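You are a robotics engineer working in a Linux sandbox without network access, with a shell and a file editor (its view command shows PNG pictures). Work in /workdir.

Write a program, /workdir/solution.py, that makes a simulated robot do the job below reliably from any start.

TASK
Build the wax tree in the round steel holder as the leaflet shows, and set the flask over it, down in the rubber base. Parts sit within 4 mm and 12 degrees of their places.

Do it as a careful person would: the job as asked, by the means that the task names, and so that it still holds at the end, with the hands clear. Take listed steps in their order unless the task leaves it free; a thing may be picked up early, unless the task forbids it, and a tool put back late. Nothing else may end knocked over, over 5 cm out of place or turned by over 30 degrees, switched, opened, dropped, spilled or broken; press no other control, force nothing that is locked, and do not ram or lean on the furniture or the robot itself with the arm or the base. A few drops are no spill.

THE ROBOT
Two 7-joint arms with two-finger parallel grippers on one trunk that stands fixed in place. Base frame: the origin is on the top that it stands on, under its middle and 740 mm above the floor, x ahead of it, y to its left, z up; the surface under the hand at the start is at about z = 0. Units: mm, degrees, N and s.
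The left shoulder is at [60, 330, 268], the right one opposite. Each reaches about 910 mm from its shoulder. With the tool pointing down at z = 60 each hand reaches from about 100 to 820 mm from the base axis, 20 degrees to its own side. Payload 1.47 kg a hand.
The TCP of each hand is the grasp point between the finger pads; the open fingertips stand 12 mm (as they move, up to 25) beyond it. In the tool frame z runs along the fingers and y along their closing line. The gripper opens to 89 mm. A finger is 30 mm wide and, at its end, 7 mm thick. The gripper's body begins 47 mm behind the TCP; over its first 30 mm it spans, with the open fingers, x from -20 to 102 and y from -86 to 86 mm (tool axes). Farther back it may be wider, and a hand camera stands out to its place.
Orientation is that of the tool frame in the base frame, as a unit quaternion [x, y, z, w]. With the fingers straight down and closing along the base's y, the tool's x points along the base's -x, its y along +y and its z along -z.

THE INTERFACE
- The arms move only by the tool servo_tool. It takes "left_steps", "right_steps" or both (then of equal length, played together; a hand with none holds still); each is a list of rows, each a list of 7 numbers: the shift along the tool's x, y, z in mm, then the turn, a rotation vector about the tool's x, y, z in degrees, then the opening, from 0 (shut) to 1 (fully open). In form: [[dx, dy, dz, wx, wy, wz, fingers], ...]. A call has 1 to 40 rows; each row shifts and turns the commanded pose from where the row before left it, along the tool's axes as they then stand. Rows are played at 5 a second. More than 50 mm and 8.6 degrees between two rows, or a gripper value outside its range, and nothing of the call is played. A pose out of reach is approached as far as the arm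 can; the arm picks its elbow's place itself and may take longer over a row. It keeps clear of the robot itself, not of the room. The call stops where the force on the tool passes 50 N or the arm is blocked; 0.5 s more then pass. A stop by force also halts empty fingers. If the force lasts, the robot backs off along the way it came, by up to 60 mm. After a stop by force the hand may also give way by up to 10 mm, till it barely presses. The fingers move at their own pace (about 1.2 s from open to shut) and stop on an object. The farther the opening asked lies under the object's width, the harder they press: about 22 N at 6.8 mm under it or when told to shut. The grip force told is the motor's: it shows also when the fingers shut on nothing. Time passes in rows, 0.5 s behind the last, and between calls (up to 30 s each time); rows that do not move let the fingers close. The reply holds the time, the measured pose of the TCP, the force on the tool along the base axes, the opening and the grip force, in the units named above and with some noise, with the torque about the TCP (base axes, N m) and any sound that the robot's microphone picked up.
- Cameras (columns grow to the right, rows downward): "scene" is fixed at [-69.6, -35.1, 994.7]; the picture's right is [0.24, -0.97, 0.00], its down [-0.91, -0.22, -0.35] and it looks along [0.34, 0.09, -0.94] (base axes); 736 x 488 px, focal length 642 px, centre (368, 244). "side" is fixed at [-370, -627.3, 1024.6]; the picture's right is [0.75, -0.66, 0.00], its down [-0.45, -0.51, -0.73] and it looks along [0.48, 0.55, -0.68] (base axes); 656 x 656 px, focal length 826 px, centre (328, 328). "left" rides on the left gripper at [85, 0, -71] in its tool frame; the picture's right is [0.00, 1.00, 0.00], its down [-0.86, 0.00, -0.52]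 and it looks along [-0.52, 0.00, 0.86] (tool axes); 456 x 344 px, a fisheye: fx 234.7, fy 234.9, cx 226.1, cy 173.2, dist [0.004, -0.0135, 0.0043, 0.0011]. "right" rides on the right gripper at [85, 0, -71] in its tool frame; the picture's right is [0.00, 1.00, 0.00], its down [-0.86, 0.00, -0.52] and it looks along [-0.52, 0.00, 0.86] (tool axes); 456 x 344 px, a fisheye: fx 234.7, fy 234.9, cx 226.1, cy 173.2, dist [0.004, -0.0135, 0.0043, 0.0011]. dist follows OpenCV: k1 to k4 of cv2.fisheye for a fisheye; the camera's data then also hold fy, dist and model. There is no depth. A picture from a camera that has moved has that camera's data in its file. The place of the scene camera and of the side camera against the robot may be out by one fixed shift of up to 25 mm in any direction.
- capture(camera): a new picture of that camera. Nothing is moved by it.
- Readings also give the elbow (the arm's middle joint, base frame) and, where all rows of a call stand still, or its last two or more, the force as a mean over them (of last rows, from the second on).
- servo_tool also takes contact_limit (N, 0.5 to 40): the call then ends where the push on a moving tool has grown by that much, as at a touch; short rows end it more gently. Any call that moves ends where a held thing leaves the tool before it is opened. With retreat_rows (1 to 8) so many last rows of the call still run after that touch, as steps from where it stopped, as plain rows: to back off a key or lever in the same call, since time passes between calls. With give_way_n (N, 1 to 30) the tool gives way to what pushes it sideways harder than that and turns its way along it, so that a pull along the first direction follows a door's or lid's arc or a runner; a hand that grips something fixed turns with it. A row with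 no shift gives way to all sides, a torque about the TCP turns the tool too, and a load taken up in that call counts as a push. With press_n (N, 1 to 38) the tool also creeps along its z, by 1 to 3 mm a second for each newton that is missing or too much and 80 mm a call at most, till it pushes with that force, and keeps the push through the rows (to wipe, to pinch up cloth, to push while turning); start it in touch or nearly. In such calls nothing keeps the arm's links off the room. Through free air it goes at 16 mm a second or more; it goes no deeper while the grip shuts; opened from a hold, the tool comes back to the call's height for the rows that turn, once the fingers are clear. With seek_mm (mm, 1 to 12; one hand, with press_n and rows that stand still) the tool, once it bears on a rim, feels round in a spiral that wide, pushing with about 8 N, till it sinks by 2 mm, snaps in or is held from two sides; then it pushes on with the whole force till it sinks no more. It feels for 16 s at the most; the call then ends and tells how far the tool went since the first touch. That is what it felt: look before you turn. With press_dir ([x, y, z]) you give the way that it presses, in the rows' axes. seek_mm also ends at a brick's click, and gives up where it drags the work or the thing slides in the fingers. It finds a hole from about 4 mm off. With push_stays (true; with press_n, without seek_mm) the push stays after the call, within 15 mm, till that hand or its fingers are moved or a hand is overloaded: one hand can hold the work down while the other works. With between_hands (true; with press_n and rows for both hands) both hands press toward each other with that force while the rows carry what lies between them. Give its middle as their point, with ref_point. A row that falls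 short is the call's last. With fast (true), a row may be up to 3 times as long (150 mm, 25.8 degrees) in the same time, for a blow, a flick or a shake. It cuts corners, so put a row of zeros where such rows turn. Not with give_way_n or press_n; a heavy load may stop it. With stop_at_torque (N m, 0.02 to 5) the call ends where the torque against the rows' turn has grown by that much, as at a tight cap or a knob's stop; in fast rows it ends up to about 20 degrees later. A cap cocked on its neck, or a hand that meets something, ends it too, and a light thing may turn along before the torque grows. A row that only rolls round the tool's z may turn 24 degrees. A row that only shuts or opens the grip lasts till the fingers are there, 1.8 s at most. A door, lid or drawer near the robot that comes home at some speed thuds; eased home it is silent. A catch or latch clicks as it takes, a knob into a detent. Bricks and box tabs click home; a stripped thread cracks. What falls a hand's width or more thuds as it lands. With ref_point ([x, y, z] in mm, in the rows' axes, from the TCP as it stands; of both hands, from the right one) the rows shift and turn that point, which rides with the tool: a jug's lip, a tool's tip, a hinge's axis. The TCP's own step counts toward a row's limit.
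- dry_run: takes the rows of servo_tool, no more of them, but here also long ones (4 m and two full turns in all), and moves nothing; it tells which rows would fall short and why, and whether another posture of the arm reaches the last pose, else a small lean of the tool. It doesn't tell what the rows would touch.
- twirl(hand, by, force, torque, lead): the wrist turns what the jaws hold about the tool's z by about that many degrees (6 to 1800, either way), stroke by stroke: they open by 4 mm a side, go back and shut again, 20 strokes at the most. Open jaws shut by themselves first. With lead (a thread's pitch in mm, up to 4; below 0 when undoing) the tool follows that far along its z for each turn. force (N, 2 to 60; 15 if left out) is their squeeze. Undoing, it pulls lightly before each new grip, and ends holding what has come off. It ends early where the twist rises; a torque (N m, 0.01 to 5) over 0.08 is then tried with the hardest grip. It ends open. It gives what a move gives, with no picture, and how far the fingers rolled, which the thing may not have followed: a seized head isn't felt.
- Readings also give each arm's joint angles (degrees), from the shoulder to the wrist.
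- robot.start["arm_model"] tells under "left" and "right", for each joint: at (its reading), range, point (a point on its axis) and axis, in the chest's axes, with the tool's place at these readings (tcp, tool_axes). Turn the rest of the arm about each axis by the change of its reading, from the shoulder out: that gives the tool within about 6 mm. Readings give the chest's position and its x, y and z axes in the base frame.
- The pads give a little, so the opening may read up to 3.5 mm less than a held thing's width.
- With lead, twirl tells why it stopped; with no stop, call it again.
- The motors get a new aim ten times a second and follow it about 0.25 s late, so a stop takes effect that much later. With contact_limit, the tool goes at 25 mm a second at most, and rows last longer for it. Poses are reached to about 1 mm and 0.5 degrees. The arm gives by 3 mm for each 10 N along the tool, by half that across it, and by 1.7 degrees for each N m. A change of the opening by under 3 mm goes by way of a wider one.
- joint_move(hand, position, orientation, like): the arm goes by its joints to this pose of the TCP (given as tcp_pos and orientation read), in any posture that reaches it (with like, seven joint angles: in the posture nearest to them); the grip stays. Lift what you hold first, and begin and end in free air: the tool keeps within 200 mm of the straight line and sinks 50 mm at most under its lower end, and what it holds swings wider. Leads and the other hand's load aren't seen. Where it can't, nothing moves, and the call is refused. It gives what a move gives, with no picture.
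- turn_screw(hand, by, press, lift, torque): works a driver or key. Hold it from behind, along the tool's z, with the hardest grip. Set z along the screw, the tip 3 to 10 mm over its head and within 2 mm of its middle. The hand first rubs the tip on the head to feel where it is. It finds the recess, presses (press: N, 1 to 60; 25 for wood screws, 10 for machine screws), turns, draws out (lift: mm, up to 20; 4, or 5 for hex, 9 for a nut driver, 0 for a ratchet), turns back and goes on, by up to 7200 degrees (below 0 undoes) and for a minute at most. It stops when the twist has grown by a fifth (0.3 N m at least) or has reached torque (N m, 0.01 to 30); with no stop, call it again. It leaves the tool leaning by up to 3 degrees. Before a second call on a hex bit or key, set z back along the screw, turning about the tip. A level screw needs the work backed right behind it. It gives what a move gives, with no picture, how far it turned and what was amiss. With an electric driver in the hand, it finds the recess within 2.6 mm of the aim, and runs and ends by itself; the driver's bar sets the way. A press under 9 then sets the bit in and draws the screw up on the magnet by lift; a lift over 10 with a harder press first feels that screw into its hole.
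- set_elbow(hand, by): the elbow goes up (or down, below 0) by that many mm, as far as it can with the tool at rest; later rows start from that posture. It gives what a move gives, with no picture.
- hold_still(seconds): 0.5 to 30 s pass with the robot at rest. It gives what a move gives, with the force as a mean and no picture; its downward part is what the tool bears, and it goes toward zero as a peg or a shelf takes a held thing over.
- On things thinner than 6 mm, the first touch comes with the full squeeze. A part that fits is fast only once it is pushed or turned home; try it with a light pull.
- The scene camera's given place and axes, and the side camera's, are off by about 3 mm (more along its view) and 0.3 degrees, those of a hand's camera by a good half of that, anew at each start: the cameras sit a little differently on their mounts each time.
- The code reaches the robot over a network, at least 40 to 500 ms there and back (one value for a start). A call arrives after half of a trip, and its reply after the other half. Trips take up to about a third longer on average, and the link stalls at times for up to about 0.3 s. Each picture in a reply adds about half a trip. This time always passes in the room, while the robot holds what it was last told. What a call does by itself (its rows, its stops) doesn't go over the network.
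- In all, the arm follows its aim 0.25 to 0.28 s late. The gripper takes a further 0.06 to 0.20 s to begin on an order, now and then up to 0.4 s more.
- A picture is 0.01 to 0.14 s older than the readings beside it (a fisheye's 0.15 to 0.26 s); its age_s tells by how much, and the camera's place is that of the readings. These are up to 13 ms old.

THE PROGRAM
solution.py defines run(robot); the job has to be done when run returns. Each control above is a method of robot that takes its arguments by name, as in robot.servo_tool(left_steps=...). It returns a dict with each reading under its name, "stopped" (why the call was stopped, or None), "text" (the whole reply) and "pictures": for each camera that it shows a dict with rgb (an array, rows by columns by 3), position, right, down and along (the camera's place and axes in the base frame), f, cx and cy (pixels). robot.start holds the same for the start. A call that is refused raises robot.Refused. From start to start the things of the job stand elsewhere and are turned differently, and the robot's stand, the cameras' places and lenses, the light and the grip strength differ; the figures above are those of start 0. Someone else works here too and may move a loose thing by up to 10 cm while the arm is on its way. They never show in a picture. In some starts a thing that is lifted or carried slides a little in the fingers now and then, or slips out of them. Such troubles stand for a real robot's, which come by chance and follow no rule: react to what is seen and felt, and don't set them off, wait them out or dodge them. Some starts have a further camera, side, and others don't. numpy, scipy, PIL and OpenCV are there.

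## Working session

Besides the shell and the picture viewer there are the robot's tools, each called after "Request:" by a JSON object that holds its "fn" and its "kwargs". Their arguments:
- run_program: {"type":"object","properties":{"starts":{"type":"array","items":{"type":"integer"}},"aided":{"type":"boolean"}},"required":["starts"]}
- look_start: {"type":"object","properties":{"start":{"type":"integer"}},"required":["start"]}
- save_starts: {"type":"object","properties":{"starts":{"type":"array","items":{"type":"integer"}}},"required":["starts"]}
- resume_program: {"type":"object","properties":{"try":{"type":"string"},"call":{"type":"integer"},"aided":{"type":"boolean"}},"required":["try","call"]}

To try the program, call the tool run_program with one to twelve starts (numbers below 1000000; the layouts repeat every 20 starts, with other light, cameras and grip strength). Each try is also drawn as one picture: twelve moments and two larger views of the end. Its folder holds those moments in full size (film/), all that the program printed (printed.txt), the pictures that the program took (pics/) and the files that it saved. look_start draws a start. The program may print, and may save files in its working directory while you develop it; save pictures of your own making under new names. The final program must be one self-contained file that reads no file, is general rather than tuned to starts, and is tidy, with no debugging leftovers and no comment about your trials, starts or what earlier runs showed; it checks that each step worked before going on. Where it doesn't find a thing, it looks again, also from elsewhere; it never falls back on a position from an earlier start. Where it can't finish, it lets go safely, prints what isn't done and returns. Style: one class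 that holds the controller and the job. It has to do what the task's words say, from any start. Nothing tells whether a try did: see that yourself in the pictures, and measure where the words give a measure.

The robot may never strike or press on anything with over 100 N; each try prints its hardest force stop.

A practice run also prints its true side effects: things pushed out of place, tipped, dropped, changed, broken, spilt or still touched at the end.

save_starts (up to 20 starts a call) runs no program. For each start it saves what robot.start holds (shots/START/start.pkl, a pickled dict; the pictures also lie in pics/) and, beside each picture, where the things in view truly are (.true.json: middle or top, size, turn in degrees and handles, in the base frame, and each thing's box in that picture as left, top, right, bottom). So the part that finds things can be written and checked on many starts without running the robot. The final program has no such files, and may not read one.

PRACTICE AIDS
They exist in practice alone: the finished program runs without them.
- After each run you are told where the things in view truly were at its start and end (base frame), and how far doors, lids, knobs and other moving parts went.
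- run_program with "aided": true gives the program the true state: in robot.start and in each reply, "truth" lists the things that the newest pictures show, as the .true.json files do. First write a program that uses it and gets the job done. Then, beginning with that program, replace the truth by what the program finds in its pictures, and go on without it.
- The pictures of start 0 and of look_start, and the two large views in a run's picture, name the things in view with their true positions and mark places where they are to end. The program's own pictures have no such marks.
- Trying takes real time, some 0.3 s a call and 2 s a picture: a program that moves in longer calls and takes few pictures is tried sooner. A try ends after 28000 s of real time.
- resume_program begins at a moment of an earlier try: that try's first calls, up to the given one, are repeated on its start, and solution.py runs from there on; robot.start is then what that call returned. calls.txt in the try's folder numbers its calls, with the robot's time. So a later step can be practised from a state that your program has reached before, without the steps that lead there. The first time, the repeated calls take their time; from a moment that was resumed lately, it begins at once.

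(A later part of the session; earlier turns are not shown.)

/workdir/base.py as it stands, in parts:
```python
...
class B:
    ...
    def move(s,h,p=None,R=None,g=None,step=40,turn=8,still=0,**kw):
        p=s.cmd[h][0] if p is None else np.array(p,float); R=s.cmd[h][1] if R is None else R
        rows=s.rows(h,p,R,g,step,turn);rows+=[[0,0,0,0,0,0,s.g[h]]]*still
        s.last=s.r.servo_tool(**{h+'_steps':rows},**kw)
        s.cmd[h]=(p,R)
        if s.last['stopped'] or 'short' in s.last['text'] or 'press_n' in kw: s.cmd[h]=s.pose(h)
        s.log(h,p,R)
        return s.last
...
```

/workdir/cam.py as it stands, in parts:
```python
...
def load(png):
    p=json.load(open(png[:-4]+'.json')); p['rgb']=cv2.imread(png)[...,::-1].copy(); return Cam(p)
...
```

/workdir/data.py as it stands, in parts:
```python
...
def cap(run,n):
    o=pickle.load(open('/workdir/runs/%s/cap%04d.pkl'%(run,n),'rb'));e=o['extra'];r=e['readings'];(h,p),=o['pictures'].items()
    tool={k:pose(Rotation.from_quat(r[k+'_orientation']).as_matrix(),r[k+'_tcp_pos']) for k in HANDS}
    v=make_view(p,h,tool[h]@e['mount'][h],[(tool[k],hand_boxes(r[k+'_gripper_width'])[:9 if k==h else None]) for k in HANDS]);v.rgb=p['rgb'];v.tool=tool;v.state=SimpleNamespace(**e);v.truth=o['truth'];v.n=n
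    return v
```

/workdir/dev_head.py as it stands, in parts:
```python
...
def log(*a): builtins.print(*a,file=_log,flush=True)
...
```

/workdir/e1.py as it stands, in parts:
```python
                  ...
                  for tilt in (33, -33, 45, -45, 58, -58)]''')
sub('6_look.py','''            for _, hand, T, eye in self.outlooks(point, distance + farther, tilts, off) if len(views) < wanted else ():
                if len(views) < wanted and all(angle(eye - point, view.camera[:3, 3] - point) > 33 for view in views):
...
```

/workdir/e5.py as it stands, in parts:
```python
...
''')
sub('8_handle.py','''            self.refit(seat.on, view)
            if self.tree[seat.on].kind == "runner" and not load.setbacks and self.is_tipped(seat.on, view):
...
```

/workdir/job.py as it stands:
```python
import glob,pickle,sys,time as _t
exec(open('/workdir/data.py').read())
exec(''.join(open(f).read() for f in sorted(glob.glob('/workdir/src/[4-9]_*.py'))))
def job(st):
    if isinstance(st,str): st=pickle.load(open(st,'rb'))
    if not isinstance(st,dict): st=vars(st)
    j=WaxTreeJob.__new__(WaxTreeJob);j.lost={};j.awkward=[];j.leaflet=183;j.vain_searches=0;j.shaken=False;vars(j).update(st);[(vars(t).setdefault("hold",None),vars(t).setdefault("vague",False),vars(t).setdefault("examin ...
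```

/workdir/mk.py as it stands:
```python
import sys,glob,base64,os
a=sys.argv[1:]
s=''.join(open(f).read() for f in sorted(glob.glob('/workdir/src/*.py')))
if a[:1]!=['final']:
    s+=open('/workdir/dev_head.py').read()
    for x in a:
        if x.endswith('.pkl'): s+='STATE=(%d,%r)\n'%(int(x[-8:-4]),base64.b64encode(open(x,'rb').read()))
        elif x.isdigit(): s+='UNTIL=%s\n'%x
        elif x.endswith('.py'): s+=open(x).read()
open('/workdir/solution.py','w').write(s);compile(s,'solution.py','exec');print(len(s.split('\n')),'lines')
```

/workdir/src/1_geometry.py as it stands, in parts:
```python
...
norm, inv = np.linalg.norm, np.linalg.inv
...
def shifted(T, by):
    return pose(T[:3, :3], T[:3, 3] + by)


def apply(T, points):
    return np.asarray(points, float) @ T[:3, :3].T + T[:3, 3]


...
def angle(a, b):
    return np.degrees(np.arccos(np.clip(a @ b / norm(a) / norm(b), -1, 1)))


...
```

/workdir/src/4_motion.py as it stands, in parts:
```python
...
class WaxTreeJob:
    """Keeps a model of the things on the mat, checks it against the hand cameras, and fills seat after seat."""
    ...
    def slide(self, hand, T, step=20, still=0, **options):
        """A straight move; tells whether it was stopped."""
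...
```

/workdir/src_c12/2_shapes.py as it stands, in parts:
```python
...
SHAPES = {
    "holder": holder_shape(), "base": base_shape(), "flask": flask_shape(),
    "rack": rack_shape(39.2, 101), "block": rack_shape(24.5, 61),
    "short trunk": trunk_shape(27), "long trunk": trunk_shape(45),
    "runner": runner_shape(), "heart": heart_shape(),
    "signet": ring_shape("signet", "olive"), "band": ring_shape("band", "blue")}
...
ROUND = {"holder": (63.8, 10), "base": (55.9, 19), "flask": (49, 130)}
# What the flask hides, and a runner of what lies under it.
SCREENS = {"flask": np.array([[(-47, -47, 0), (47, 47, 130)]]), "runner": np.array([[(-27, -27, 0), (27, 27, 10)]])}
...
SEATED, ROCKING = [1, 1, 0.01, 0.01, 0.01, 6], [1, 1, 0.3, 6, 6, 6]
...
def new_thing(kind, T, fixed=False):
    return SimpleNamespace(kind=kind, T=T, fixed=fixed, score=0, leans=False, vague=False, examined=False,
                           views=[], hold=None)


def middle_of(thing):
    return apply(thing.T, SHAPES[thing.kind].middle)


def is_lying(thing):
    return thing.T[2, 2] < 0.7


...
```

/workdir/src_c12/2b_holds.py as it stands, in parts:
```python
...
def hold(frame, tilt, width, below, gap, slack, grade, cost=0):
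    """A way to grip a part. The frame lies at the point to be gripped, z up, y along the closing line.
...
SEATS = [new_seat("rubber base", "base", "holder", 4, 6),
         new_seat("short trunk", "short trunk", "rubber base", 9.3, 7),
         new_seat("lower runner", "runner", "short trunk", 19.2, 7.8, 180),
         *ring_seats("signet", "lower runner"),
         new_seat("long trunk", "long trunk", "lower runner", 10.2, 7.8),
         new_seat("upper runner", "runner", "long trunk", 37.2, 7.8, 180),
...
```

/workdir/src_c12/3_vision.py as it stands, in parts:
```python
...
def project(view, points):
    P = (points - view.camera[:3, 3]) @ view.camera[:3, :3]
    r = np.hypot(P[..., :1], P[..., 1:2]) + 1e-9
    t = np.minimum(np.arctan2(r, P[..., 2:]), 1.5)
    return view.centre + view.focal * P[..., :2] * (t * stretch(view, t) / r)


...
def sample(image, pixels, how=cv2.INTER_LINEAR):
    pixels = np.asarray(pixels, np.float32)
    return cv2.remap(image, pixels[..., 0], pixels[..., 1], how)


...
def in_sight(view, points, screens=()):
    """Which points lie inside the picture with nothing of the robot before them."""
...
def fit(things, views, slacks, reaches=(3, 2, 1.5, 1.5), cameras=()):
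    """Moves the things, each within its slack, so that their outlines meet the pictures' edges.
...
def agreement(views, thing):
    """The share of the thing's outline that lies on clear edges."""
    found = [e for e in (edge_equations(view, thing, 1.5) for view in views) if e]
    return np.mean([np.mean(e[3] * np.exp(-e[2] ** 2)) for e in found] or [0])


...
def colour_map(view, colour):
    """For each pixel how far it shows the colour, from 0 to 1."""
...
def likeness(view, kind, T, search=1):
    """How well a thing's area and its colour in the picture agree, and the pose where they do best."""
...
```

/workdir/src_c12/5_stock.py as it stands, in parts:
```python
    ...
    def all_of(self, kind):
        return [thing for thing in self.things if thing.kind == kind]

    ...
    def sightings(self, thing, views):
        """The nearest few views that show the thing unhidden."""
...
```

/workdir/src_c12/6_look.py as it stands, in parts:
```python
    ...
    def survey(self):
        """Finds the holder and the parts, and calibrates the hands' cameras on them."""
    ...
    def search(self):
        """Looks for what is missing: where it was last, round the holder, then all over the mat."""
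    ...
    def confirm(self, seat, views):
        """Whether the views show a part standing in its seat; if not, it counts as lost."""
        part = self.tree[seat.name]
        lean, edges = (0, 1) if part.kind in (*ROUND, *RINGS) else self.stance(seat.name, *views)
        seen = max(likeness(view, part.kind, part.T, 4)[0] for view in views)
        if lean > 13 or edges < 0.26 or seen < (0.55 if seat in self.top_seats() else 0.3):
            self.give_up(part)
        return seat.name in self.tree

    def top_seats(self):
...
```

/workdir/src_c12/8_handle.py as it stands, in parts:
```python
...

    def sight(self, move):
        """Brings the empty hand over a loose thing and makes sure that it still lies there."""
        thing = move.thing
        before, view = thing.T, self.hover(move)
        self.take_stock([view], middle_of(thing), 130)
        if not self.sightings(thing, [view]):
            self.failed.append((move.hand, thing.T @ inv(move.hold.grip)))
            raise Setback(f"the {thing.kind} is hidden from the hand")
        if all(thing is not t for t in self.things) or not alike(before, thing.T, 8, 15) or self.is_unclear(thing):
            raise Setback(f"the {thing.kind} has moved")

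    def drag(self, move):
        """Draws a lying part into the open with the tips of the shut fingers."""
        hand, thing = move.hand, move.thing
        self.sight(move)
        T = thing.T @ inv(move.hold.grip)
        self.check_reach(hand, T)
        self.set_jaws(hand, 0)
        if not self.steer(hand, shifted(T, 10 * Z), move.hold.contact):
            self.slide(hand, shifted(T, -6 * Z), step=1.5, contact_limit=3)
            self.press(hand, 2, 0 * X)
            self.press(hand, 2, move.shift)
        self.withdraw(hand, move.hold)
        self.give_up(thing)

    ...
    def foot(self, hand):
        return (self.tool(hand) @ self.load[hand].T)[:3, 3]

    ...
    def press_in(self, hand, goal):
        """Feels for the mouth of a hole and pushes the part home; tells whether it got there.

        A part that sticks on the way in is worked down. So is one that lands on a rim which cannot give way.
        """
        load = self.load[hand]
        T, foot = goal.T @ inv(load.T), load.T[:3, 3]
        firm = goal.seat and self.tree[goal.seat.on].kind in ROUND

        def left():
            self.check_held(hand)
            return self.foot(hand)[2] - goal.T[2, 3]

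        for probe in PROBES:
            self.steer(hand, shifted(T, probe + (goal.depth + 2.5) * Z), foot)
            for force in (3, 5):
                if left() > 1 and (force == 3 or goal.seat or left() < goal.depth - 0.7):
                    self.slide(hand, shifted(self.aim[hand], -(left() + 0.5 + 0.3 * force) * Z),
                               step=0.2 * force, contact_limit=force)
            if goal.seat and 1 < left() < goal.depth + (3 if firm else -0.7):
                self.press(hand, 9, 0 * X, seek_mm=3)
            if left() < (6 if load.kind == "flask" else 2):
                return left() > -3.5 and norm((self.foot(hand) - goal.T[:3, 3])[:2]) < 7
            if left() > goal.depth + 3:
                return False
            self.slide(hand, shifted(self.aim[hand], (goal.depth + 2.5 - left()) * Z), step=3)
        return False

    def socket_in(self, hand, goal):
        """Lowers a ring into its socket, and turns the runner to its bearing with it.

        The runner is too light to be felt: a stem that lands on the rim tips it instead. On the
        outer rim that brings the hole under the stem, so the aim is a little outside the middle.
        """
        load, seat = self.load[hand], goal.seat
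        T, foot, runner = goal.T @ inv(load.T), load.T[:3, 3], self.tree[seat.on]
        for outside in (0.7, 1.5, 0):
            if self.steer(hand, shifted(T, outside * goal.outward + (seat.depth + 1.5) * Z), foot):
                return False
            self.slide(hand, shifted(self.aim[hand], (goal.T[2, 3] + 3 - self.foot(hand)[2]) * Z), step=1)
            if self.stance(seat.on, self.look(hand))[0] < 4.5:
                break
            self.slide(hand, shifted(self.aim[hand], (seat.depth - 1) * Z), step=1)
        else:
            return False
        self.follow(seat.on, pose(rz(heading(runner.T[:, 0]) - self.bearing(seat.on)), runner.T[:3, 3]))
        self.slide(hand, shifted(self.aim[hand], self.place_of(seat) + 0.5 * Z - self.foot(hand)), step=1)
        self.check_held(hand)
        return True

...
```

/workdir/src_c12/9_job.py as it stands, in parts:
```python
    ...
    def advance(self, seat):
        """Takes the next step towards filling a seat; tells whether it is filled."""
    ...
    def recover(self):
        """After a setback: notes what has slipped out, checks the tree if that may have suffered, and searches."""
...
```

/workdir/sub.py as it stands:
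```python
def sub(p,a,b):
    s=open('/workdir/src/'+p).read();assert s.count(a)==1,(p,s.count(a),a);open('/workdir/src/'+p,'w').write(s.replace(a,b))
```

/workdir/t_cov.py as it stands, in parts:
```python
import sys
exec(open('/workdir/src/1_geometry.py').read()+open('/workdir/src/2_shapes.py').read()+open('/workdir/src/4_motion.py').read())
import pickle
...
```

```bash
cd /workdir && cat src/5_stock.py; grep -n "^def " src/3_vision.py
```

```text
    # ------------------------------------------------------------ finding the things

    def all_of(self, kind):
        return [thing for thing in self.things if thing.kind == kind]

    def forget(self, thing):
        self.things = [other for other in self.things if other is not thing]

    def give_up(self, thing):
        """Notes that a thing is no longer where it was, nor is what it carried."""
        self.forget(thing)
        self.tree = {name: part for name, part in self.tree.items() if part is not thing}
        self.lost[thing.kind] = middle_of(thing) * [1, 1, 0]
        for seat in SEATS:
            if seat.name in self.tree and seat.on not in self.tree:
                self.give_up(self.tree[seat.name])

    def on_table(self, place, beyond=0):
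        """Whether a place belongs to this job, rather than to the leaflet or the job next door."""
        x, y = place[:2] - self.holder[:2]
        robot = min(norm(place[:2] - foot) - radius for *foot, radius in FOOTPRINTS)
        return robot > 0 and -345 < y < 560 and -50 < place[0] and x < (self.leaflet + beyond if y < 245 else 400)

    def ground(self, kind, place):
        """The height of what a thing at this place stands on."""
        for thing in self.things:
            x, y, _ = apply(inv(thing.T), place)
            if thing.kind in ("rack", "block") and kind not in ROUND and kind != "rack":
                if (np.abs([x, y]) < SHAPES[thing.kind].points.max(0)[:2]).all():
                    return 14.2
            elif thing.kind == "base" and kind not in ROUND and np.hypot(x, y) < 50:
                return thing.T[2, 3] + 5
        return 4 if kind != "holder" and norm(place[:2] - self.holder[:2]) < 55 else 0

    def resting(self, kind, R, place):
        """The pose of a thing that rests in this attitude with its middle over the place."""
        model, ground = SHAPES[kind], self.ground(kind, place)
        in_hole = kind in RINGS and R[2, 2] > 0.9 and ground > 10
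        height = (IN_RACK if in_hole else ground) - (model.points @ R[2]).min()
        return pose(R, [*(place - R @ model.middle)[:2], height])

    def sightings(self, thing, views):
        """The nearest few views that show the thing unhidden."""
        model = SHAPES[thing.kind]
        points, middle = apply(thing.T, model.skin[::len(model.skin) // 40]), middle_of(thing)
        share, reach = (0.55, 520) if model.size > 50 else (0.85, 400)
        screens = [(other.T, SCREENS[other.kind]) for other in self.things if other.kind in SCREENS
                   and other.kind != thing.kind and (other.kind == "flask" or other.T[2, 3] > middle[2])]
        ranked = [(norm(view.camera[:3, 3] - middle), in_sight(view, points, screens).mean(), view)
                  for view in views]
        ranked = sorted((r for r in ranked if r[0] < reach and r[1] > share), key=lambda r: r[0] / r[1] ** 2)
        return [view for _, _, view in ranked[:4]]

    def settle(self, thing, views):
        """Fits a thing to the views that show it, and scores how well it agrees with them."""
        views = self.sightings(thing, views)
        if not views:
            return
        kind, middle = thing.kind, SHAPES[thing.kind].middle
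        if kind == "rack" and not thing.fixed:
            starts = [thing.T, *(likeness(view, kind, thing.T, 20)[1] for view in views)]
            thing.T = max(starts, key=lambda T: score_of(views, kind, T))
        if thing.leans:
            self.fit_leaning(thing, views[:3] + thing.views, [likeness(views[0], kind, thing.T, 6)[1]])
        else:
            fit([thing], views, [FLAT], (6, 4, 3, 2, 1.5) if SHAPES[kind].size > 50 else (4, 2.5, 1.5))
            if is_lying(thing) and self.touches(thing) and likeness(views[0], kind, thing.T, 3)[0] > 0.5:
                starts = [shifted(thing.T @ pose(turn(lean), middle) @ pose(p=-middle), 5 * Z)
                          for lean in (0 * X, 22 * X, -22 * X, 22 * Z, -22 * Z)]
                self.fit_leaning(thing, views[:3] + thing.views,
                                 [likeness(views[0], kind, T, 6)[1] for T in (thing.T, *starts)])
        thing.score = score_of(views, kind, thing.T)

    def touches(self, thing):
        skin = skin_of(thing)
        others = [skin_of(other) for other in self.things if other is not thing
                  and norm(middle_of(other) - middle_of(thing)) < SHAPES[other.kind].size + 30]
        if not others:
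            return False
        others = np.concatenate(others)
        others = others[others[:, 2] > skin[:, 2].min() + 2, :2]
        return len(others) > 0 and cKDTree(others).query(skin[:, :2])[0].min() < 1.5

    def fit_leaning(self, thing, views, starts):
        """Fits a part that may rest on another in any attitude, from several starting poses."""
        trials = [new_thing(thing.kind, T) for T in starts]
        for trial in trials:
            fit([trial], views, [FREE], (3, 2, 1.5, 1.5))
            if len(views) == 1:
                self.drop_along(trial, middle_of(trial) - views[0].camera[:3, 3])
        best = max(trials, key=lambda trial: agreement(views, trial))
        if thing.leans or agreement(views, best) > agreement(views, thing) + 0.03:
            thing.T, thing.leans = best.T, True

    def drop_along(self, thing, line):
        """Moves a thing along a line of sight until its lowest point is on the ground."""
        lowest = min(skin_of(thing), key=lambda point: point[2])
        thing.T = shifted(thing.T, line * (self.ground(thing.kind, lowest) - lowest[2]) / line[2])

    def guess(self, view, pixel, colour, views):
        """The thing that best explains a patch of colour."""
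        trials = []
        for kind, model in SHAPES.items():
            if model.colour != colour or kind == "block":
                continue
            top = at_height(view, pixel, 33)
            may_stand = self.ground(kind, top) > 10 or (kind == "band" and norm((top - self.holder)[:2]) > 75)
            stances = [(0, model.period)] * bool(may_stand or kind not in RINGS)
            stances += [(LYING[kind], 360 if model.period else 180)] if kind in LYING else []
            for lean, span in stances:
                place = at_height(view, pixel, 5 if lean else model.middle[2] + IN_RACK * (kind in RINGS))
                search = int(min(20, 3 + 80 * model.size / norm(place - view.camera[:3, 3])))
                poses = [self.resting(kind, rz(yaw) @ rx(lean), place) for yaw in np.arange(0, span + 1, 14.4)]
                score, T = max((likeness(view, kind, T, search) for T in poses), key=lambda r: r[0])
                T = self.resting(kind, T[:3, :3], apply(T, model.middle))
                trials.append((score - 0.06 * (lean > 0 and kind != "signet"), kind, T))
        found = []
        for score, kind, T in sorted(trials, key=lambda r: -r[0])[:3]:
            if score > max(0.5, max(r[0] for r in trials) - 0.15):
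                found.append(new_thing(kind, likeness(view, kind, T, 4)[1]))
                self.settle(found[-1], views)
        if all(thing.score < 0.85 for thing in found):
            found += filter(None, (self.guess_freely(view, pixel, kind, views) for kind in self.sought(colour)))
        return max(found, key=lambda t: t.score + 0.04 * t.T[2, 2] * (not t.leans), default=None)

    def sought(self, colour):
        """The kinds of small parts of a colour that have been seen before and are now missing."""
        return [kind for kind in self.missing()
                if kind in self.lost and kind not in ROUND and SHAPES[kind].colour == colour]

    def guess_freely(self, view, pixel, kind, views):
        """A part in whatever attitude explains a patch well from several sides, or None."""
        place = at_height(view, pixel, self.ground(kind, at_height(view, pixel, 20)) + 12)
        aloft = [at_height(view, pixel, z) for z in (40, 65, 90)]
        colour = SHAPES[kind].colour
        place = max([place, *(p for p in aloft if norm((p - self.holder)[:2]) < 50)], key=lambda p: sum(
            sample(colour_map(seen, colour), project(seen, p + circle(10, 0)[None])).mean() for seen in views))
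        thing = new_thing(kind, pose(p=place - SHAPES[kind].middle))
        views = [seen for seen in self.sightings(thing, views)[:3] if norm(seen.camera[:3, 3] - place) < 300]
        if len(views) < 2:
            return None
        thing.leans = True
        self.fit_leaning(thing, views, likely_poses(kind, place, views))
        thing.score = score_of(views, kind, thing.T) - 0.05
        return thing if thing.score > 0.62 and agreement(views, thing) > 0.4 else None

    def admit(self, thing, confirmed):
        """Adds a newly seen thing; where that makes one too many, the least certain one goes."""
        same_colour = [t for t in self.things if SHAPES[t.kind].colour == SHAPES[thing.kind].colour]
        if not self.on_table(middle_of(thing), 45 * (thing.score > 0.78)) or any(
                norm(middle_of(t) - middle_of(thing)) < 10 for t in same_colour):
            return
        x, y, _ = skin_of(thing).max(0) - self.holder
        if x > self.leaflet and y < 245 and thing.score > 0.78:
            self.leaflet = x
            self.furnish(self.holder)
        x, y, z = middle_of(thing) - self.holder
        thing.vague = thing.score < 0.8 and self.is_roofed() and np.hypot(x, y) < 52 and z < 32
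        self.things.append(thing)
        confirmed.append(thing)
        held = sum(load is not None and load.kind == thing.kind for load in self.load.values())
        if len(self.all_of(thing.kind)) + held > COUNTS[thing.kind]:
            def certainty(t):
                distance = norm(middle_of(t) - middle_of(thing))
                return t.score if distance > 140 or any(t is c for c in confirmed) else 0.5 + distance / 4000
            self.forget(min((t for t in self.all_of(thing.kind) if not t.fixed), key=certainty))

    def find_round(self, kind, views):
        found = []
        for place in find_circles(views, *ROUND[kind]):
            trial = new_thing(kind, pose(p=place))
            self.settle(trial, views)
            edges = agreement(self.sightings(trial, views), trial)
            if trial.score > 0.5 and edges > 0.38 and (kind == "holder" or self.on_table(trial.T[:3, 3])):
                found.append((trial.score + edges, trial))
        if found:
            self.things.append(max(found, key=lambda entry: entry[0])[1])

    def patches(self, view, colour, centre, radius):
        """Patches of a colour that no known thing explains, each with its distance from the camera."""
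        sought = bool(self.sought(colour))
        deceptive = ["flask", "runner", "band"] + ["base"] * (not sought) if colour == "olive" else []
        known = [t for t in self.things if SHAPES[t.kind].colour == colour or t.kind in deceptive]
        mask = (colour_map(view, colour) > 0.5) & open_area(view) & ~covered(view, known, 3)
        mask = cv2.morphologyEx(mask.astype(np.uint8), cv2.MORPH_CLOSE, np.ones((3, 3)))
        _, _, stats, pixels = cv2.connectedComponentsWithStats(mask)
        for area, pixel in zip(stats[1:, 4], pixels[1:]):
            place = at_height(view, pixel, 12)
            distance = norm(place - view.camera[:3, 3])
            large = area * (distance / view.focal[0]) ** 2 > (4000 if colour == "wood" else 45)
            near = distance < 430 and norm((place - centre)[:2]) < radius and self.on_table(place, 45 * sought)
            if large and near and in_sight(view, place + circle(7, 0, n=6)).all():
                yield distance, pixel

    def take_stock(self, views, centre=np.zeros(3), radius=np.inf):
        """Checks the loose things round a place against the views, and adds those that are new."""
        confirmed = []
        for thing in [t for t in self.things if not t.fixed and not t.vague]:
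            near = norm((middle_of(thing) - centre)[:2]) < radius + SHAPES[thing.kind].size
            if near and self.sightings(thing, views):
                self.settle(thing, views)
                if thing.score < 0.5 and agreement(self.sightings(thing, views), thing) < 0.42:
                    self.give_up(thing)
                thing.score = max(thing.score, 0.6)
                confirmed.append(thing)
        for kind in ("flask", "base"):
            if not self.all_of(kind) and not any(t and t.kind == kind for t in self.load.values()):
                self.find_round(kind, views)
        for colour in ("wood", "red", "purple", "blue", "olive"):
            seeds = [(*patch, view) for view in views for patch in self.patches(view, colour, centre, radius)]
            for _, pixel, view in sorted(seeds, key=lambda seed: seed[0]):
                known = [t for t in self.things if SHAPES[t.kind].colour == colour and t.kind != "block"]
                if not any(norm(project(view, middle_of(t)) - pixel) < 9 for t in known):
                    thing = self.guess(view, pixel, colour, views)
                    if thing and thing.score > 0.55:
                        self.admit(thing, confirmed)
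        self.survey_room()

14:def given_camera(picture):
19:def make_view(picture, hand, camera, screens):
32:def seen_from(view, T):
38:def behind(view, T, boxes):
43:def stretch(view, t):
48:def project(view, points):
55:def sight_lines(view, pixels):
63:def at_height(view, pixel, z):
68:def sample(image, pixels, how=cv2.INTER_LINEAR):
73:def hidden(eye, points, T, boxes):
81:def in_sight(view, points, screens=()):
91:def open_area(view):
103:def silhouette(model, pixels, margin):
115:def outline(view, model, T):
138:def edge_offsets(view, pixels, normals, reach, colour):
161:def edge_equations(view, thing, reach):
176:def fit(things, views, slacks, reaches=(3, 2, 1.5, 1.5), cameras=()):
214:def agreement(views, thing):
220:def best_fit(kind, starts, views, slack):
232:def turns_of(thing):
237:def stands_out(image):
242:def region(mask, least, margin):
247:def olive_map(green, blue, yellow, pink):
259:def colour_map(view, colour):
279:def find_circles(views, radius, z):
300:def likeness(view, kind, T, search=1):
316:def score_of(views, kind, T):
320:def likely_poses(kind, place, views, count=8):
337:def dark_spot(view, place, reach):
350:def covered(view, things, margin=0):
```

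```bash
cd /workdir && grep -h "^END" runs/037_*/log.txt; sed -n 103,135p src/3_vision.py; sed -n 214,335p src/3_vision.py; grep -n "def cap" -A14 data.py
```

```text
END 2120s #1394 cpu 231
END 2189s #1266 cpu 290
END 4752s #2240 cpu 1490
END 1791s #1255 cpu 167
END 1623s #1169 cpu 201
END 3034s #2168 cpu 451
def silhouette(model, pixels, margin):
    """The model's area in four times the picture's fineness, its corner, and the hulls' borders."""
    corner = np.floor(pixels.min(0)) - margin
    width, height = (np.ceil(pixels.max(0)) + margin + 1 - corner).astype(int)
    mask, borders = np.zeros((4 * height, 4 * width), np.uint8), []
    fine = np.round(((pixels - corner) * 4 + 1.5) * 16).astype(np.int32)
    for hull in model.hulls:
        borders.append(hull[cv2.convexHull(fine[hull], returnPoints=False)[:, 0]])
        cv2.fillConvexPoly(mask, fine[borders[-1]], 1, cv2.LINE_8, 4)
    return mask, corner, borders


def outline(view, model, T):
    """Model points on the visible outline, and the outward direction in the picture at each."""
    pixels = project(view, apply(T, model.points))
    mask, corner, borders = silhouette(model, pixels, 4)
    a = np.concatenate(borders + model.rims)
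    b = np.concatenate([np.append(k[1:], k[0]) for k in borders + model.rims])
    sides = pixels[b] - pixels[a]
    lengths = norm(sides, axis=1) + 1e-9
    way = np.concatenate([[0], np.cumsum(lengths)])
    stops = np.arange(0.75, way[-1], 1.5)
    k = np.searchsorted(way, stops) - 1
    share = ((stops - way[k]) / lengths[k])[:, None]
    normals = sides[k, ::-1] * [1, -1] / lengths[k, None]
    outer = np.ones(len(k), bool)
    for out in (0.6, 2):
        probe = (pixels[a[k]] + sides[k] * share + out * normals - corner) * 4 + 2
        outer &= mask[probe[:, 1].astype(int), probe[:, 0].astype(int)] == 0
    outer |= k >= sum(map(len, borders))
    points = (model.points[a[k]] * (1 - share) + model.points[b[k]] * share)[outer]
    seen = in_sight(view, apply(T, points))
    return points[seen], normals[outer][seen]
def agreement(views, thing):
    """The share of the thing's outline that lies on clear edges."""
    found = [e for e in (edge_equations(view, thing, 1.5) for view in views) if e]
    return np.mean([np.mean(e[3] * np.exp(-e[2] ** 2)) for e in found] or [0])


def best_fit(kind, starts, views, slack):
    """The pose that the views give a thing; the later starting poses serve where the first fits badly."""
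    trials = []
    for T in starts:
        trial = new_thing(kind, T)
        fit([trial], views, [slack], (4, 3, 2, 1.5, 1.5))
        trials.append((agreement(views, trial) - 0.1 * bool(trials), trial.T))
        if trials[0][0] > 0.5:
            break
    return max(trials, key=lambda trial: trial[0])[1]


def turns_of(thing):
    """Starting poses for a fit: a runner may have spun on its axis."""
    return [thing.T @ pose(rz(a)) for a in (0, 12, -12, 24, -24, 36)[:6 if thing.kind == "runner" else 1]]


def stands_out(image):
    """How far each pixel lies above its surroundings."""
    return cv2.morphologyEx(cv2.GaussianBlur(image, (0, 0), 0.5), cv2.MORPH_TOPHAT, np.ones((19, 19)))


def region(mask, least, margin):
    """The solid parts of a mask, with a margin round them."""
    return cv2.dilate(cv2.erode(mask.astype(np.uint8), np.ones((least, least))), np.ones((margin, margin))) > 0


def olive_map(green, blue, yellow, pink):
    """The signets differ little from the mat, so they are told from each background in its own way."""
    wood = region((yellow > 0.25) & (pink > 0.12) & (green > -1.5), 3, 9)
    rubber = region((abs(yellow) < 0.07) & (pink > 0.13) & (green < -0.6) & (green > -1.6), 5, 35)
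    on_mat = [(stands_out(np.maximum(yellow, -0.02)) - 0.025) / 0.07, (stands_out(-blue) - 0.05) / 0.2,
              (0.3 - 0.24 * wood - pink) / 0.06, (green + 2.1) / 0.4]
    on_wood = [(stands_out(-pink) - 0.05) / 0.06, (yellow - 0.22) / 0.08, (0.2 - pink) / 0.04, wood]
    lit = [(yellow - 0.13) / 0.06, (0.09 - pink) / 0.04, (green + 0.6) / 0.2]
    on_rubber = np.minimum((yellow - 0.06) / 0.08, (0.14 - 0.06 * wood * (green > -0.5) - pink) / 0.06)
    return np.where(rubber, on_rubber, np.max([np.min(test, axis=0) for test in (on_mat, on_wood, lit)], axis=0))


def colour_map(view, colour):
    """For each pixel how far it shows the colour, from 0 to 1."""
    if not view.maps:
        red, green, blue = cv2.split(np.log(cv2.GaussianBlur(view.colour, (0, 0), 0.6) + 0.06))
        yellow = 0.585 * (red - green) - 0.81 * (blue - green)
        pink = 0.81 * (red - green) + 0.585 * (blue - green)
        neutral = (0.2 - abs(yellow)) / 0.08
        tests = {
            "olive": [olive_map(green, blue, yellow, pink)],
            "red": [(pink - 0.28) / 0.2, yellow / 0.15, (red + 1.8) / 0.3],
            "purple": [(pink - 0.28) / 0.2, -yellow / 0.1, (blue + 1.6) / 0.3],
            "blue": [(-yellow - 0.1) / 0.2, (0.3 - pink) / 0.2, (blue + 1.6) / 0.3],
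            "wood": [(yellow - 0.15) / 0.1, (pink - 0.03) / 0.08, (0.45 - pink) / 0.1],
            "black": [(pink - 0.03) / 0.1, (-0.2 - green) / 0.2, (0.4 - pink) / 0.1],
            "steel": [np.maximum(pink - 0.1, blue / 3 - 0.15) / 0.08, neutral, (green + 0.6) / 0.3],
            "grey": [pink / 0.06, neutral, (0.2 - green) / 0.3]}
        view.maps.update({name: np.min(test, axis=0).clip(0, 1).astype(np.float32) for name, test in tests.items()})
    return view.maps[colour]


def find_circles(views, radius, z):
    """The likeliest centres of a level circle of edges."""
    grid = np.stack(np.meshgrid(np.arange(-20.0, 700, 2.5), np.arange(-480.0, 600, 2.5), [z]), -1)[:, :, 0]
    dy, dx = np.mgrid[-30:31, -30:31] * 2.5
    ring = np.exp(-0.5 * ((np.hypot(dx, dy) - radius) / 2.5) ** 2)
    ring, twice = ring / ring.sum(), 2 * np.arctan2(dy, dx)
    sums = np.zeros((3, *grid.shape[:2]))
    for view in views:
        pixels = project(view, grid)
        image = cv2.GaussianBlur(sample(np.log(view.colour + 0.1), pixels), (0, 0), 0.8)
        valid = sample(open_area(view).astype(np.float32), pixels) > 0.99
        valid &= norm(grid - view.camera[:3, 3], axis=2) < 2.5 * (view.camera[2, 3] - z)
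        gy, gx = np.gradient(image, axis=(0, 1))
        xx, xy, yy = (np.einsum("ijc,ijc->ij", a, b) for a, b in ((gx, gx), (gx, gy), (gy, gy)))
        sums += valid * np.array([xx - yy, 2 * xy, xx + yy + 0.003]) / (xx + yy + 0.003)
    votes = cv2.filter2D(sums[0], -1, ring * np.cos(twice)) + cv2.filter2D(sums[1], -1, ring * np.sin(twice))
    votes /= cv2.filter2D(sums[2], -1, ring) + 0.7
    peaks = (votes == cv2.dilate(votes, np.ones((15, 15)))) & (votes > 0.1)
    return grid[peaks][np.argsort(-votes[peaks])[:5]] * [1, 1, 0]


def likeness(view, kind, T, search=1):
    """How well a thing's area and its colour in the picture agree, and the pose where they do best."""
    model = SHAPES[kind]
    mask, corner, _ = silhouette(model, project(view, apply(T, model.points)), 4)
    area = cv2.resize(mask.astype(np.float32), None, fx=0.25, fy=0.25, interpolation=cv2.INTER_AREA)
    around = cv2.dilate((area > 0.2).astype(np.float32), np.ones((3, 3)), iterations=3)
    area = cv2.GaussianBlur(area, (0, 0), 0.8)
    size = np.array(area.shape[::-1]) + 2 * search
    window = cv2.warpAffine(colour_map(view, model.colour), np.c_[np.eye(2), search - corner], size)
    both = cv2.matchTemplate(window, area, cv2.TM_CCORR)
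    score = 2 * both / (cv2.matchTemplate(window ** 2, around, cv2.TM_CCORR) + (area ** 2).sum())
    _, best, _, at = cv2.minMaxLoc(score)
    middle = apply(T, model.middle)
    return best, shifted(T, at_height(view, project(view, middle) + at - search, middle[2]) - middle)


def score_of(views, kind, T):
    return np.mean([likeness(view, kind, T)[0] for view in views[:3]])


def likely_poses(kind, place, views, count=8):
    """The poses near a place, out of all attitudes, that look most like a part in several views."""
    model, trials = SHAPES[kind], []
    for lean in np.arange(0, 181, 22.5):
        yaws = np.linspace(0, 360, int(16 * np.sin(np.radians(lean))) + 1, endpoint=False)
        for yaw, spin in itertools.product(yaws, np.arange(0, model.period or 1, 30)):
            T = pose(rz(yaw) @ rx(lean) @ rz(spin), place) @ pose(p=-model.middle)
            scores, poses = zip(*(likeness(view, kind, T, 18) for view in views))
            eyes = np.array([view.camera[:3, 3] for view in views])
            lines = np.array([apply(found, model.middle) for found in poses]) - eyes
            across = np.eye(3) - np.einsum("ni,nj,n->nij", lines, lines, norm(lines, axis=1) ** -2)
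            point = np.linalg.solve(across.sum(0), np.einsum("nij,nj->i", across, eyes))
            miss = norm(np.einsum("nij,nj->ni", across, point - eyes), axis=1).mean()
            trials.append((np.mean(scores) - 0.02 * miss, shifted(T, point - place)))
    return [T for _, T in sorted(trials, key=lambda trial: -trial[0])[:count]]

47:def cap(run,n):
48-    o=pickle.load(open('/workdir/runs/%s/cap%04d.pkl'%(run,n),'rb'));e=o['extra'];r=e['readings'];(h,p),=o['pictures'].items()
49-    tool={k:pose(Rotation.from_quat(r[k+'_orientation']).as_matrix(),r[k+'_tcp_pos']) for k in HANDS}
50-    v=make_view(p,h,tool[h]@e['mount'][h],[(tool[k],hand_boxes(r[k+'_gripper_width'])[:9 if k==h else None]) for k in HANDS]);v.rgb=p['rgb'];v.tool=tool;v.state=SimpleNamespace(**e);v.truth=o['truth'];v.n=n
51-    return v
```

```bash
cd /workdir && for k in "long trunk" "short trunk"; do grep -h -A1 "CONFIRM #[0-9]* $k \['[0-9.]*'\]" runs/03[057]*/log.txt | grep -o "\['.*'\]\|[0-9.]* edges.*" | paste - - | tr -d "[]'" | sort -k4 | awk '{printf "%s/%s/%s ", $1,$2,$4}'; echo; done; grep -h -B1 "LETGO" runs/03[057]*/log.txt >/dev/null; python - <<'E'
import re,glob,collections
R=collections.defaultdict(list)
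for f in sorted(glob.glob('/workdir/runs/03[057]*/log.txt')):
    L=open(f).read().split('\n');name=None
    for k,l in enumerate(L):
        m=re.search(r'INSERT #\d+ (.*?) (left|right)',l)
        if m: name=m[1]
        m=re.search(r'LETGO.*off \[(.*)\]',l)
        if m and name and not name.startswith(('signet','band','rack')):
            p=[x for x in L[k-3:k] if ' F ' in x]
            if p: R[name].append('%s%s/%s'%('T' if 'TOUCH' in p[-1] else '',m[1].split()[2],re.search(r'F \[(.*?)\]',p[-1])[1].split()[2]))
        if m: name=None
for n,v in R.items(): print(n,' '.join(v))
E
```

```text
0.83/3.4/0.25 0.77/5.9/0.39 0.83/1.1/0.40 0.82/3.5/0.46 0.83/4.9/0.46 0.83/3.5/0.47 0.84/2.3/0.47 0.84/3.8/0.48 0.84/3.6/0.49 0.83/2.9/0.51 0.83/3.1/0.52 0.85/1.3/0.54 0.85/5.4/0.54 0.83/2.4/0.56 0.85/3.1/0.59 0.82/1.1/0.60 0.84/2.5/0.62 0.85/4.1/0.62 0.85/2.9/0.68 0.86/3.1/0.68 0.88/3.6/0.69 0.86/2.7/0.70 0.87/1.8/0.70 
0.93/4.7/0.39 0.95/2.9/0.56 0.95/3.8/0.56 0.95/5.3/0.56 0.97/2.5/0.58 0.95/6.3/0.59 0.93/2.2/0.62 0.93/6.2/0.63 0.95/5.2/0.63 0.97/6.6/0.63 0.94/3.7/0.64 0.95/1.7/0.64 0.96/1.4/0.67 0.96/2.3/0.69 0.93/4.4/0.70 0.94/3.3/0.73 0.96/1.6/0.74 0.95/2.5/0.75 0.97/2.9/0.75 0.95/2.9/0.76 0.95/2.3/0.82 0.95/3.0/0.82 
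rubber base T-0.5/0.1 T-0./0.4 T0.2/0.2 T0.1/0.1 T0.4/-0.3 T-0./0.8 T-0.1/-0.1 T0.1/0.2 T0.1/-0.4 T-0.1/0.6 -0./-0.6 0.1/1.4 T-0.1/1.2 -0.1/1.8 0.3/0.9 T0.1/0. T0.4/-0.7 T0.2/0.3 T0.4/0.3 T0.2/0.3 T0.1/-0.4 T-0.1/0.9
short trunk -0./1.9 -1./2.5 -0.9/0.7 -1.1/0.6 -0.7/1.5 -0.9/0.2 T-0.9/0.3 -1.2/1.4 T-0.6/0.1 T-0.5/-0.7 -1./0.7 T-0.7/0.7 -0.6/1.6 -0.9/0.2 -0.8/0.4 -0.8/-0.2 T-0.4/0.1 -1./0. -1./1.4 0.2/1. -0.6/3.7 -0.9/0.8
lower runner -0.1/2.2 T-0.4/0.1 T-0.2/1. 0.3/-0.3 T-0.5/0.5 -2.4/6.7 -2./9.1 -1.1/8.6 -0./3.1 T-0.3/0.8 T-0.1/0.6 0.2/2.9 T-0./1.3 -1.8/7.8 T-0.4/0.3 -0./3.1 -0.1/0.3 T-0.3/0.4 -0./2.2 -0.9/5.6 -0.2/4. 0.7/0.2 T0.2/1.5 -0.2/1.9 -0.1/1.9
long trunk -0.4/0.8 T-0.2/0. T-0.1/-0.2 T0.2/1. T-0.1/0.3 T-0.5/0.7 T0./0.8 -0.2/3.1 T-0.3/0.5 -0.1/2.3 T0.3/0. T-0.1/0.3 T-0.2/0.5 -0.2/2.3 T-0.2/-0.3 T-0.5/0.8 T-0./1.1 -0.1/1.9 -1.2/-0.5 -0.5/2.1 -0.5/2.6 -0.3/2.7 T-0.2/-0.5
upper runner 0.3/2. T0.4/1.3 T0.5/0.2 0.3/2.6 T0.4/0.8 T0.2/0.5 0.2/0.8 T0.3/1. T0.2/0.6 0.6/2.1 T-0./0.7 T0.4/0.7 T0.1/0.9 T0.7/1.3 T0.1/1.2 T0.6/0.5 -0.8/-0.2 0.3/-1.1 T0.5/1.3 T0.4/0.4 T0.4/0.6
heart 0.5/2.4 T0.1/0.7 T0.1/-0.1 T-0./0.8 T-0./0.5 0.2/3.4 T-0.1/1.4 T0.2/0.4 0./-0.6 T0.2/-1. T0.6/0. -0.5/1.6 T0.6/0.6 T-0./-0.1 -1.8/-0.4 T0.5/1.3 T0.7/0.3 T0.5/0.8 0.9/7.3
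flask 5.8/2.8 T0.6/-2.2 T0.8/-2.8 0.3/-2.5 0.6/4.4 4./2.3 -0.1/6.6 0.6/-1.9 0.4/-1.7 0.3/5.4 0.2/-3.7 0.3/0.2 T0.9/-4.9 T0.3/-2.7 -0./-2.2 0.1/-2.7 T0.2/-2.7 T0.9/-2.8
```

```bash
cd /workdir && cat > t95.py <<'E'
exec(open('/workdir/job.py').read())
import re,os
np.set_printoptions(precision=2,suppress=True,linewidth=220)
P=[];A=[]
for f in sorted(glob.glob('runs/03[057]*/log.txt')):
    run=f[5:-8];L=open(f).read()
    a=re.search(r'== signet 5 #(\d+)',L);b=re.search(r'INSERT #(\d+) upper runner',L)
    if not a or not b: continue
    for c in sorted(glob.glob('runs/%s/cap*.pkl'%run)):
        n=int(c[-8:-4])
        if not int(a[1])<n<int(b[1]): continue
        v=cap(run,n);st=v.state
        if 'signet 5' not in st.tree or any(st.load.values()) or not v.truth: continue
        T=shifted(st.tree['lower runner'].T,10.2*Z);d=T[:3,3]+22*Z-v.camera[:3,3]
        if norm(d)>240 or not in_sight(v,apply(T,SHAPES['long trunk'].skin[::20])).all(): continue
        tr=[t for t in v.truth if t['name']=='long wax trunk'];there=bool(tr) and norm(np.array(tr[0]['centre'])-T[:3,3]-22*Z)<6
        trial=new_thing('long trunk',T);fit([trial],[v],[ROCKING],(5,4,3,2,1.5))
        top=T[:3,3]+np.outer(np.arange(24,44,2.),Z)
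        cov=sample(colour_map(v,'red'),project(v,top[None])).ravel()
        (P if there else A).append((angle(d,-Z),likeness(v,'long trunk',T,4)[0],agreement([v],trial),angle(trial.T[:3,2],Z),cov.mean(),np.sort(cov)[2],run[-3:],n))
for name,R in (('present',P),('absent',A)):
    print(name,len(R))
    for lo,hi in ((0,15),(15,25),(25,35),(35,45),(45,90)):
        S=np.array([r[:6] for r in R if lo<=r[0]<hi])
        if len(S): print(' ',lo,hi,len(S),'like',np.percentile(S[:,1],[0,10,50,90,100]),'edges',np.percentile(S[:,2],[0,10,50,90,100]),'top',np.percentile(S[:,5],[0,10,50,90,100]))
E
python t95.py
```

```text
present 30
  25 35 24 like [0.81 0.83 0.85 0.87 0.88] edges [0.18 0.37 0.51 0.66 0.71] top [1. 1. 1. 1. 1.]
  35 45 3 like [0.86 0.86 0.86 0.88 0.88] edges [0.47 0.48 0.49 0.49 0.5 ] top [1. 1. 1. 1. 1.]
  45 90 3 like [0.83 0.83 0.86 0.88 0.88] edges [0.4  0.44 0.61 0.68 0.7 ] top [1. 1. 1. 1. 1.]
absent 101
  15 25 25 like [0.75 0.76 0.77 0.78 0.79] edges [0.25 0.31 0.36 0.42 0.45] top [0.   0.99 1.   1.   1.  ]
  25 35 68 like [0.55 0.62 0.74 0.8  0.81] edges [0.15 0.23 0.29 0.36 0.38] top [0. 0. 0. 1. 1.]
  35 45 6 like [0.52 0.53 0.56 0.67 0.77] edges [0.24 0.25 0.28 0.31 0.33] top [0.   0.   0.   0.01 0.01]
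  45 90 2 like [0.42 0.42 0.44 0.47 0.47] edges [0.31 0.32 0.34 0.36 0.37] top [0. 0. 0. 0. 0.]
```

```bash
cd /workdir && python - <<'E'
from sub import sub
sub('6_look.py','''        seen = max(likeness(view, part.kind, part.T, 4)[0] for view in views)
        if lean > 13''','''        seen = max(likeness(view, part.kind, part.T, 4)[0] for view in views)
        if part.kind in TRUNKS:
            tip = apply(part.T, np.outer(SHAPES[part.kind].height - np.arange(3, 10), Z))
            edges = min(sample(colour_map(view, "red"), project(view, tip[None])).mean() for view in views)
        if lean > 13''')
sub('6_look.py','''        """Whether the views show a part standing in its seat; if not, it counts as lost."""
''','''        """Whether the views show a part standing in its seat; if not, it counts as lost.

        A trunk has few edges against the runner under it, and is told by the colour of its tip.
        """
''')
sub('2_shapes.py','''# What the flask hides''','''TRUNKS = ("short trunk", "long trunk")
# What the flask hides''')
sub('8_handle.py','''                return left() > -3.5 and norm((self.foot(hand) - goal.T[:3, 3])[:2]) < 7
''','''                there = left() > -3.5 and norm((self.foot(hand) - goal.T[:3, 3])[:2]) < 7
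                return there and (firm or not goal.seat or self.is_borne(hand))
''')
sub('8_handle.py','''    def socket_in(self, hand, goal):''','''    def is_borne(self, hand):
        """Whether the held part meets its support when it is pushed a little farther."""
        return self.slide(hand, shifted(self.aim[hand], -3 * Z), step=0.6, contact_limit=2.5)

    def socket_in(self, hand, goal):''')
sub('8_handle.py','''    def sight(self, move):
        """Brings the empty hand over a loose thing and makes sure that it still lies there."""
''','''    def sight(self, move, blind=False):
        """Brings the empty hand over a loose thing and makes sure that it still lies there, if that can be seen."""
''')
sub('8_handle.py','''        if not self.sightings(thing, [view]):
            self.failed''','''        if not blind and not self.sightings(thing, [view]):
            self.failed''')
sub('8_handle.py','''        self.sight(move)
        T = thing.T @ inv(move.hold.grip)
        self.check_reach''','''        self.sight(move, blind=True)
        T = thing.T @ inv(move.hold.grip)
        self.check_reach''')
E
cat > t96.py <<'E'
exec(open('/workdir/job.py').read())
from PIL import Image,ImageDraw
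V=[]
for c in sorted(glob.glob('runs/037_start418/cap*.pkl')):
    n=int(c[-8:-4])
    if 1483<n<1700:
        v=cap('037_start418',n);p=np.array([[320,395,50.]])
        if in_sight(v,p).all(): V.append((norm(v.camera[:3,3]-p[0]),n,v))
V.sort(key=lambda r:r[0]);print([(int(d),n) for d,n,v in V])
W=Image.new('RGB',(456*3,344*2))
for k,(d,n,v) in enumerate(V[:6]):
    im=Image.fromarray(v.rgb);ImageDraw.Draw(im).text((2,2),'%d %d'%(n,d));W.paste(im,(456*(k%3),344*(k//3)))
W.save('v/lf.png')
E
python t96.py; cat ex34.py; sed -n 19,31p src/3_vision.py
```

```text
[(143, 1558), (242, 1552), (249, 1538), (258, 1680), (272, 1541), (302, 1675), (312, 1689), (315, 1535), (322, 1523), (332, 1563), (343, 1665), (387, 1529), (391, 1545), (399, 1487), (417, 1628), (422, 1635), (423, 1661), (439, 1494), (510, 1651), (525, 1491), (526, 1512), (527, 1632), (552, 1658), (593, 1648), (594, 1605), (602, 1625), (653, 1612), (697, 1615), (814, 1576)]

DROP={'signet':0.09,'band':0.09,'heart':0.15,'short trunk':0.15,'long trunk':0.15,'runner':0.0,'base':0.0,'flask':0.0}
_fr=WaxTreeJob.follow_route
def _follow(j,hand,way):
    if not hasattr(j,'_rng'): j._rng=np.random.default_rng(int(abs(j.holder[0])*1000));j._drops=0
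    l=j.load[hand]
    if l and way and j.holds(hand) and j._drops<4 and j._rng.random()<DROP[l.kind]:
        k=j._rng.integers(len(way));_fr(j,hand,way[:k]);a=j.joints(hand);f=min(1,j._rng.uniform(0.1,1.3))
        j.swing(hand,a,a+f*(way[k]-a));w=j.jaws[hand];j._drops+=1
        log('DROP #%d'%j.robot.n,l.kind,apply(j.tool(hand),middle_of(l)),'holder',j.holder[:2])
        j.set_jaws(hand,j.opening(hand)+14,still=3);j.set_jaws(hand,w);way=way[k:]
    return _fr(j,hand,way)
WaxTreeJob.follow_route=_follow
PATIENCE=4000
def make_view(picture, hand, camera, screens):
    """A picture with its camera; screens are the poses and boxes of the hands that may hide things."""
    rgb = np.asarray(picture["rgb"], np.float32)
    smooth = cv2.GaussianBlur(rgb, (0, 0), 2)[::4, ::4].reshape(-1, 3)
    smooth = smooth[smooth.min(1) > 25]
    green = smooth[:, 1] ** 2 / (smooth[:, 0] * smooth[:, 2])
    mat = np.median(smooth[green > np.percentile(green, 80)], axis=0)
    return SimpleNamespace(
        hand=hand, screens=screens, camera=camera, maps={}, open=None,
        focal=np.array([picture["f"], picture["fy"]]), dist=tuple(picture["dist"]),
        centre=np.array([picture["cx"], picture["cy"]]), colour=(rgb / mat).astype(np.float32))
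```

View /workdir/v/lf.png

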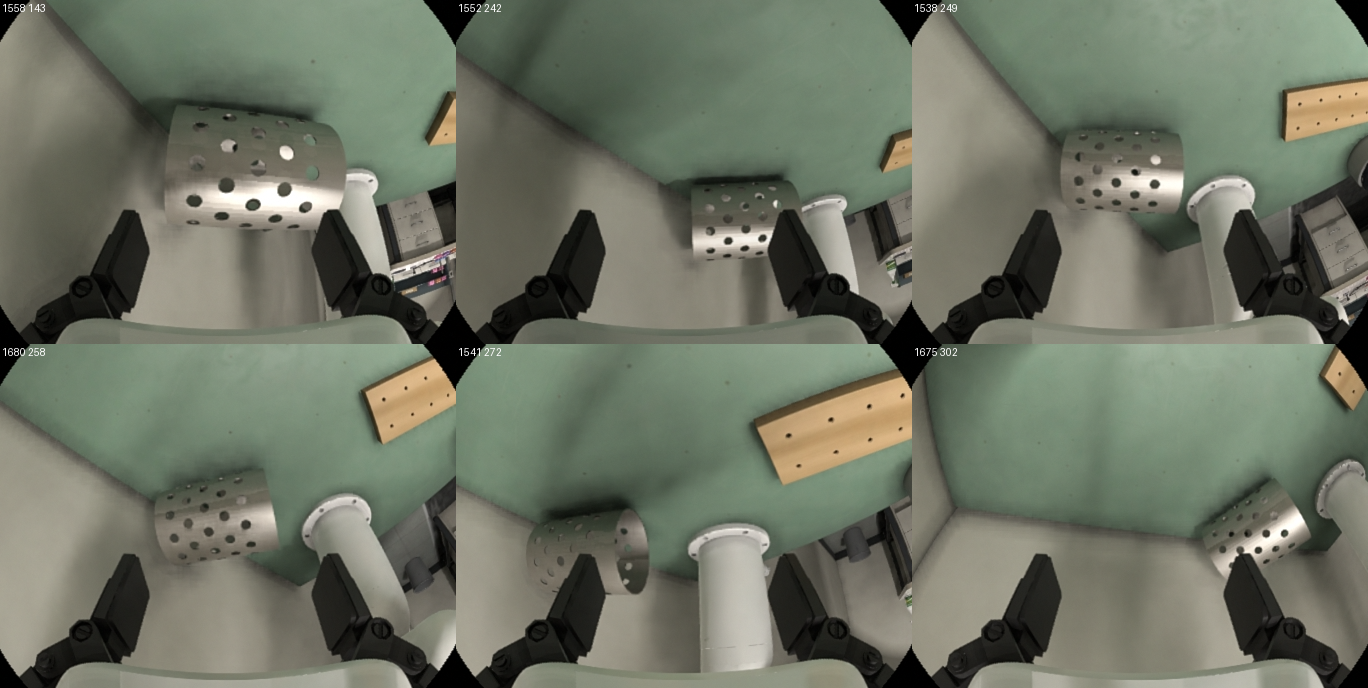

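```bash
cd /workdir && cat > ex43.py <<'E'

def _work(j):
    j.survey()
    lo=WaxTreeJob.loose
    def loose(j,kind=None):
        L=lo(j,kind)
        return sorted(L,key=lambda t:norm(middle_of(t)-[74,20,4]))[:1] if kind=='signet' else L
    WaxTreeJob.loose=loose;WaxTreeJob.seat_goals=lambda j,s:[];WaxTreeJob.strays=lambda j,s:[]
    for k in range(12):
        try: j.advance(SEATS[3])
        except Exception:
            j.recover()
        if any(not is_lying(t) for t in j.all_of('signet')): log('DONE');break
WaxTreeJob.work=_work
E
python mk.py ex43.py
```

```text
2332 lines
```

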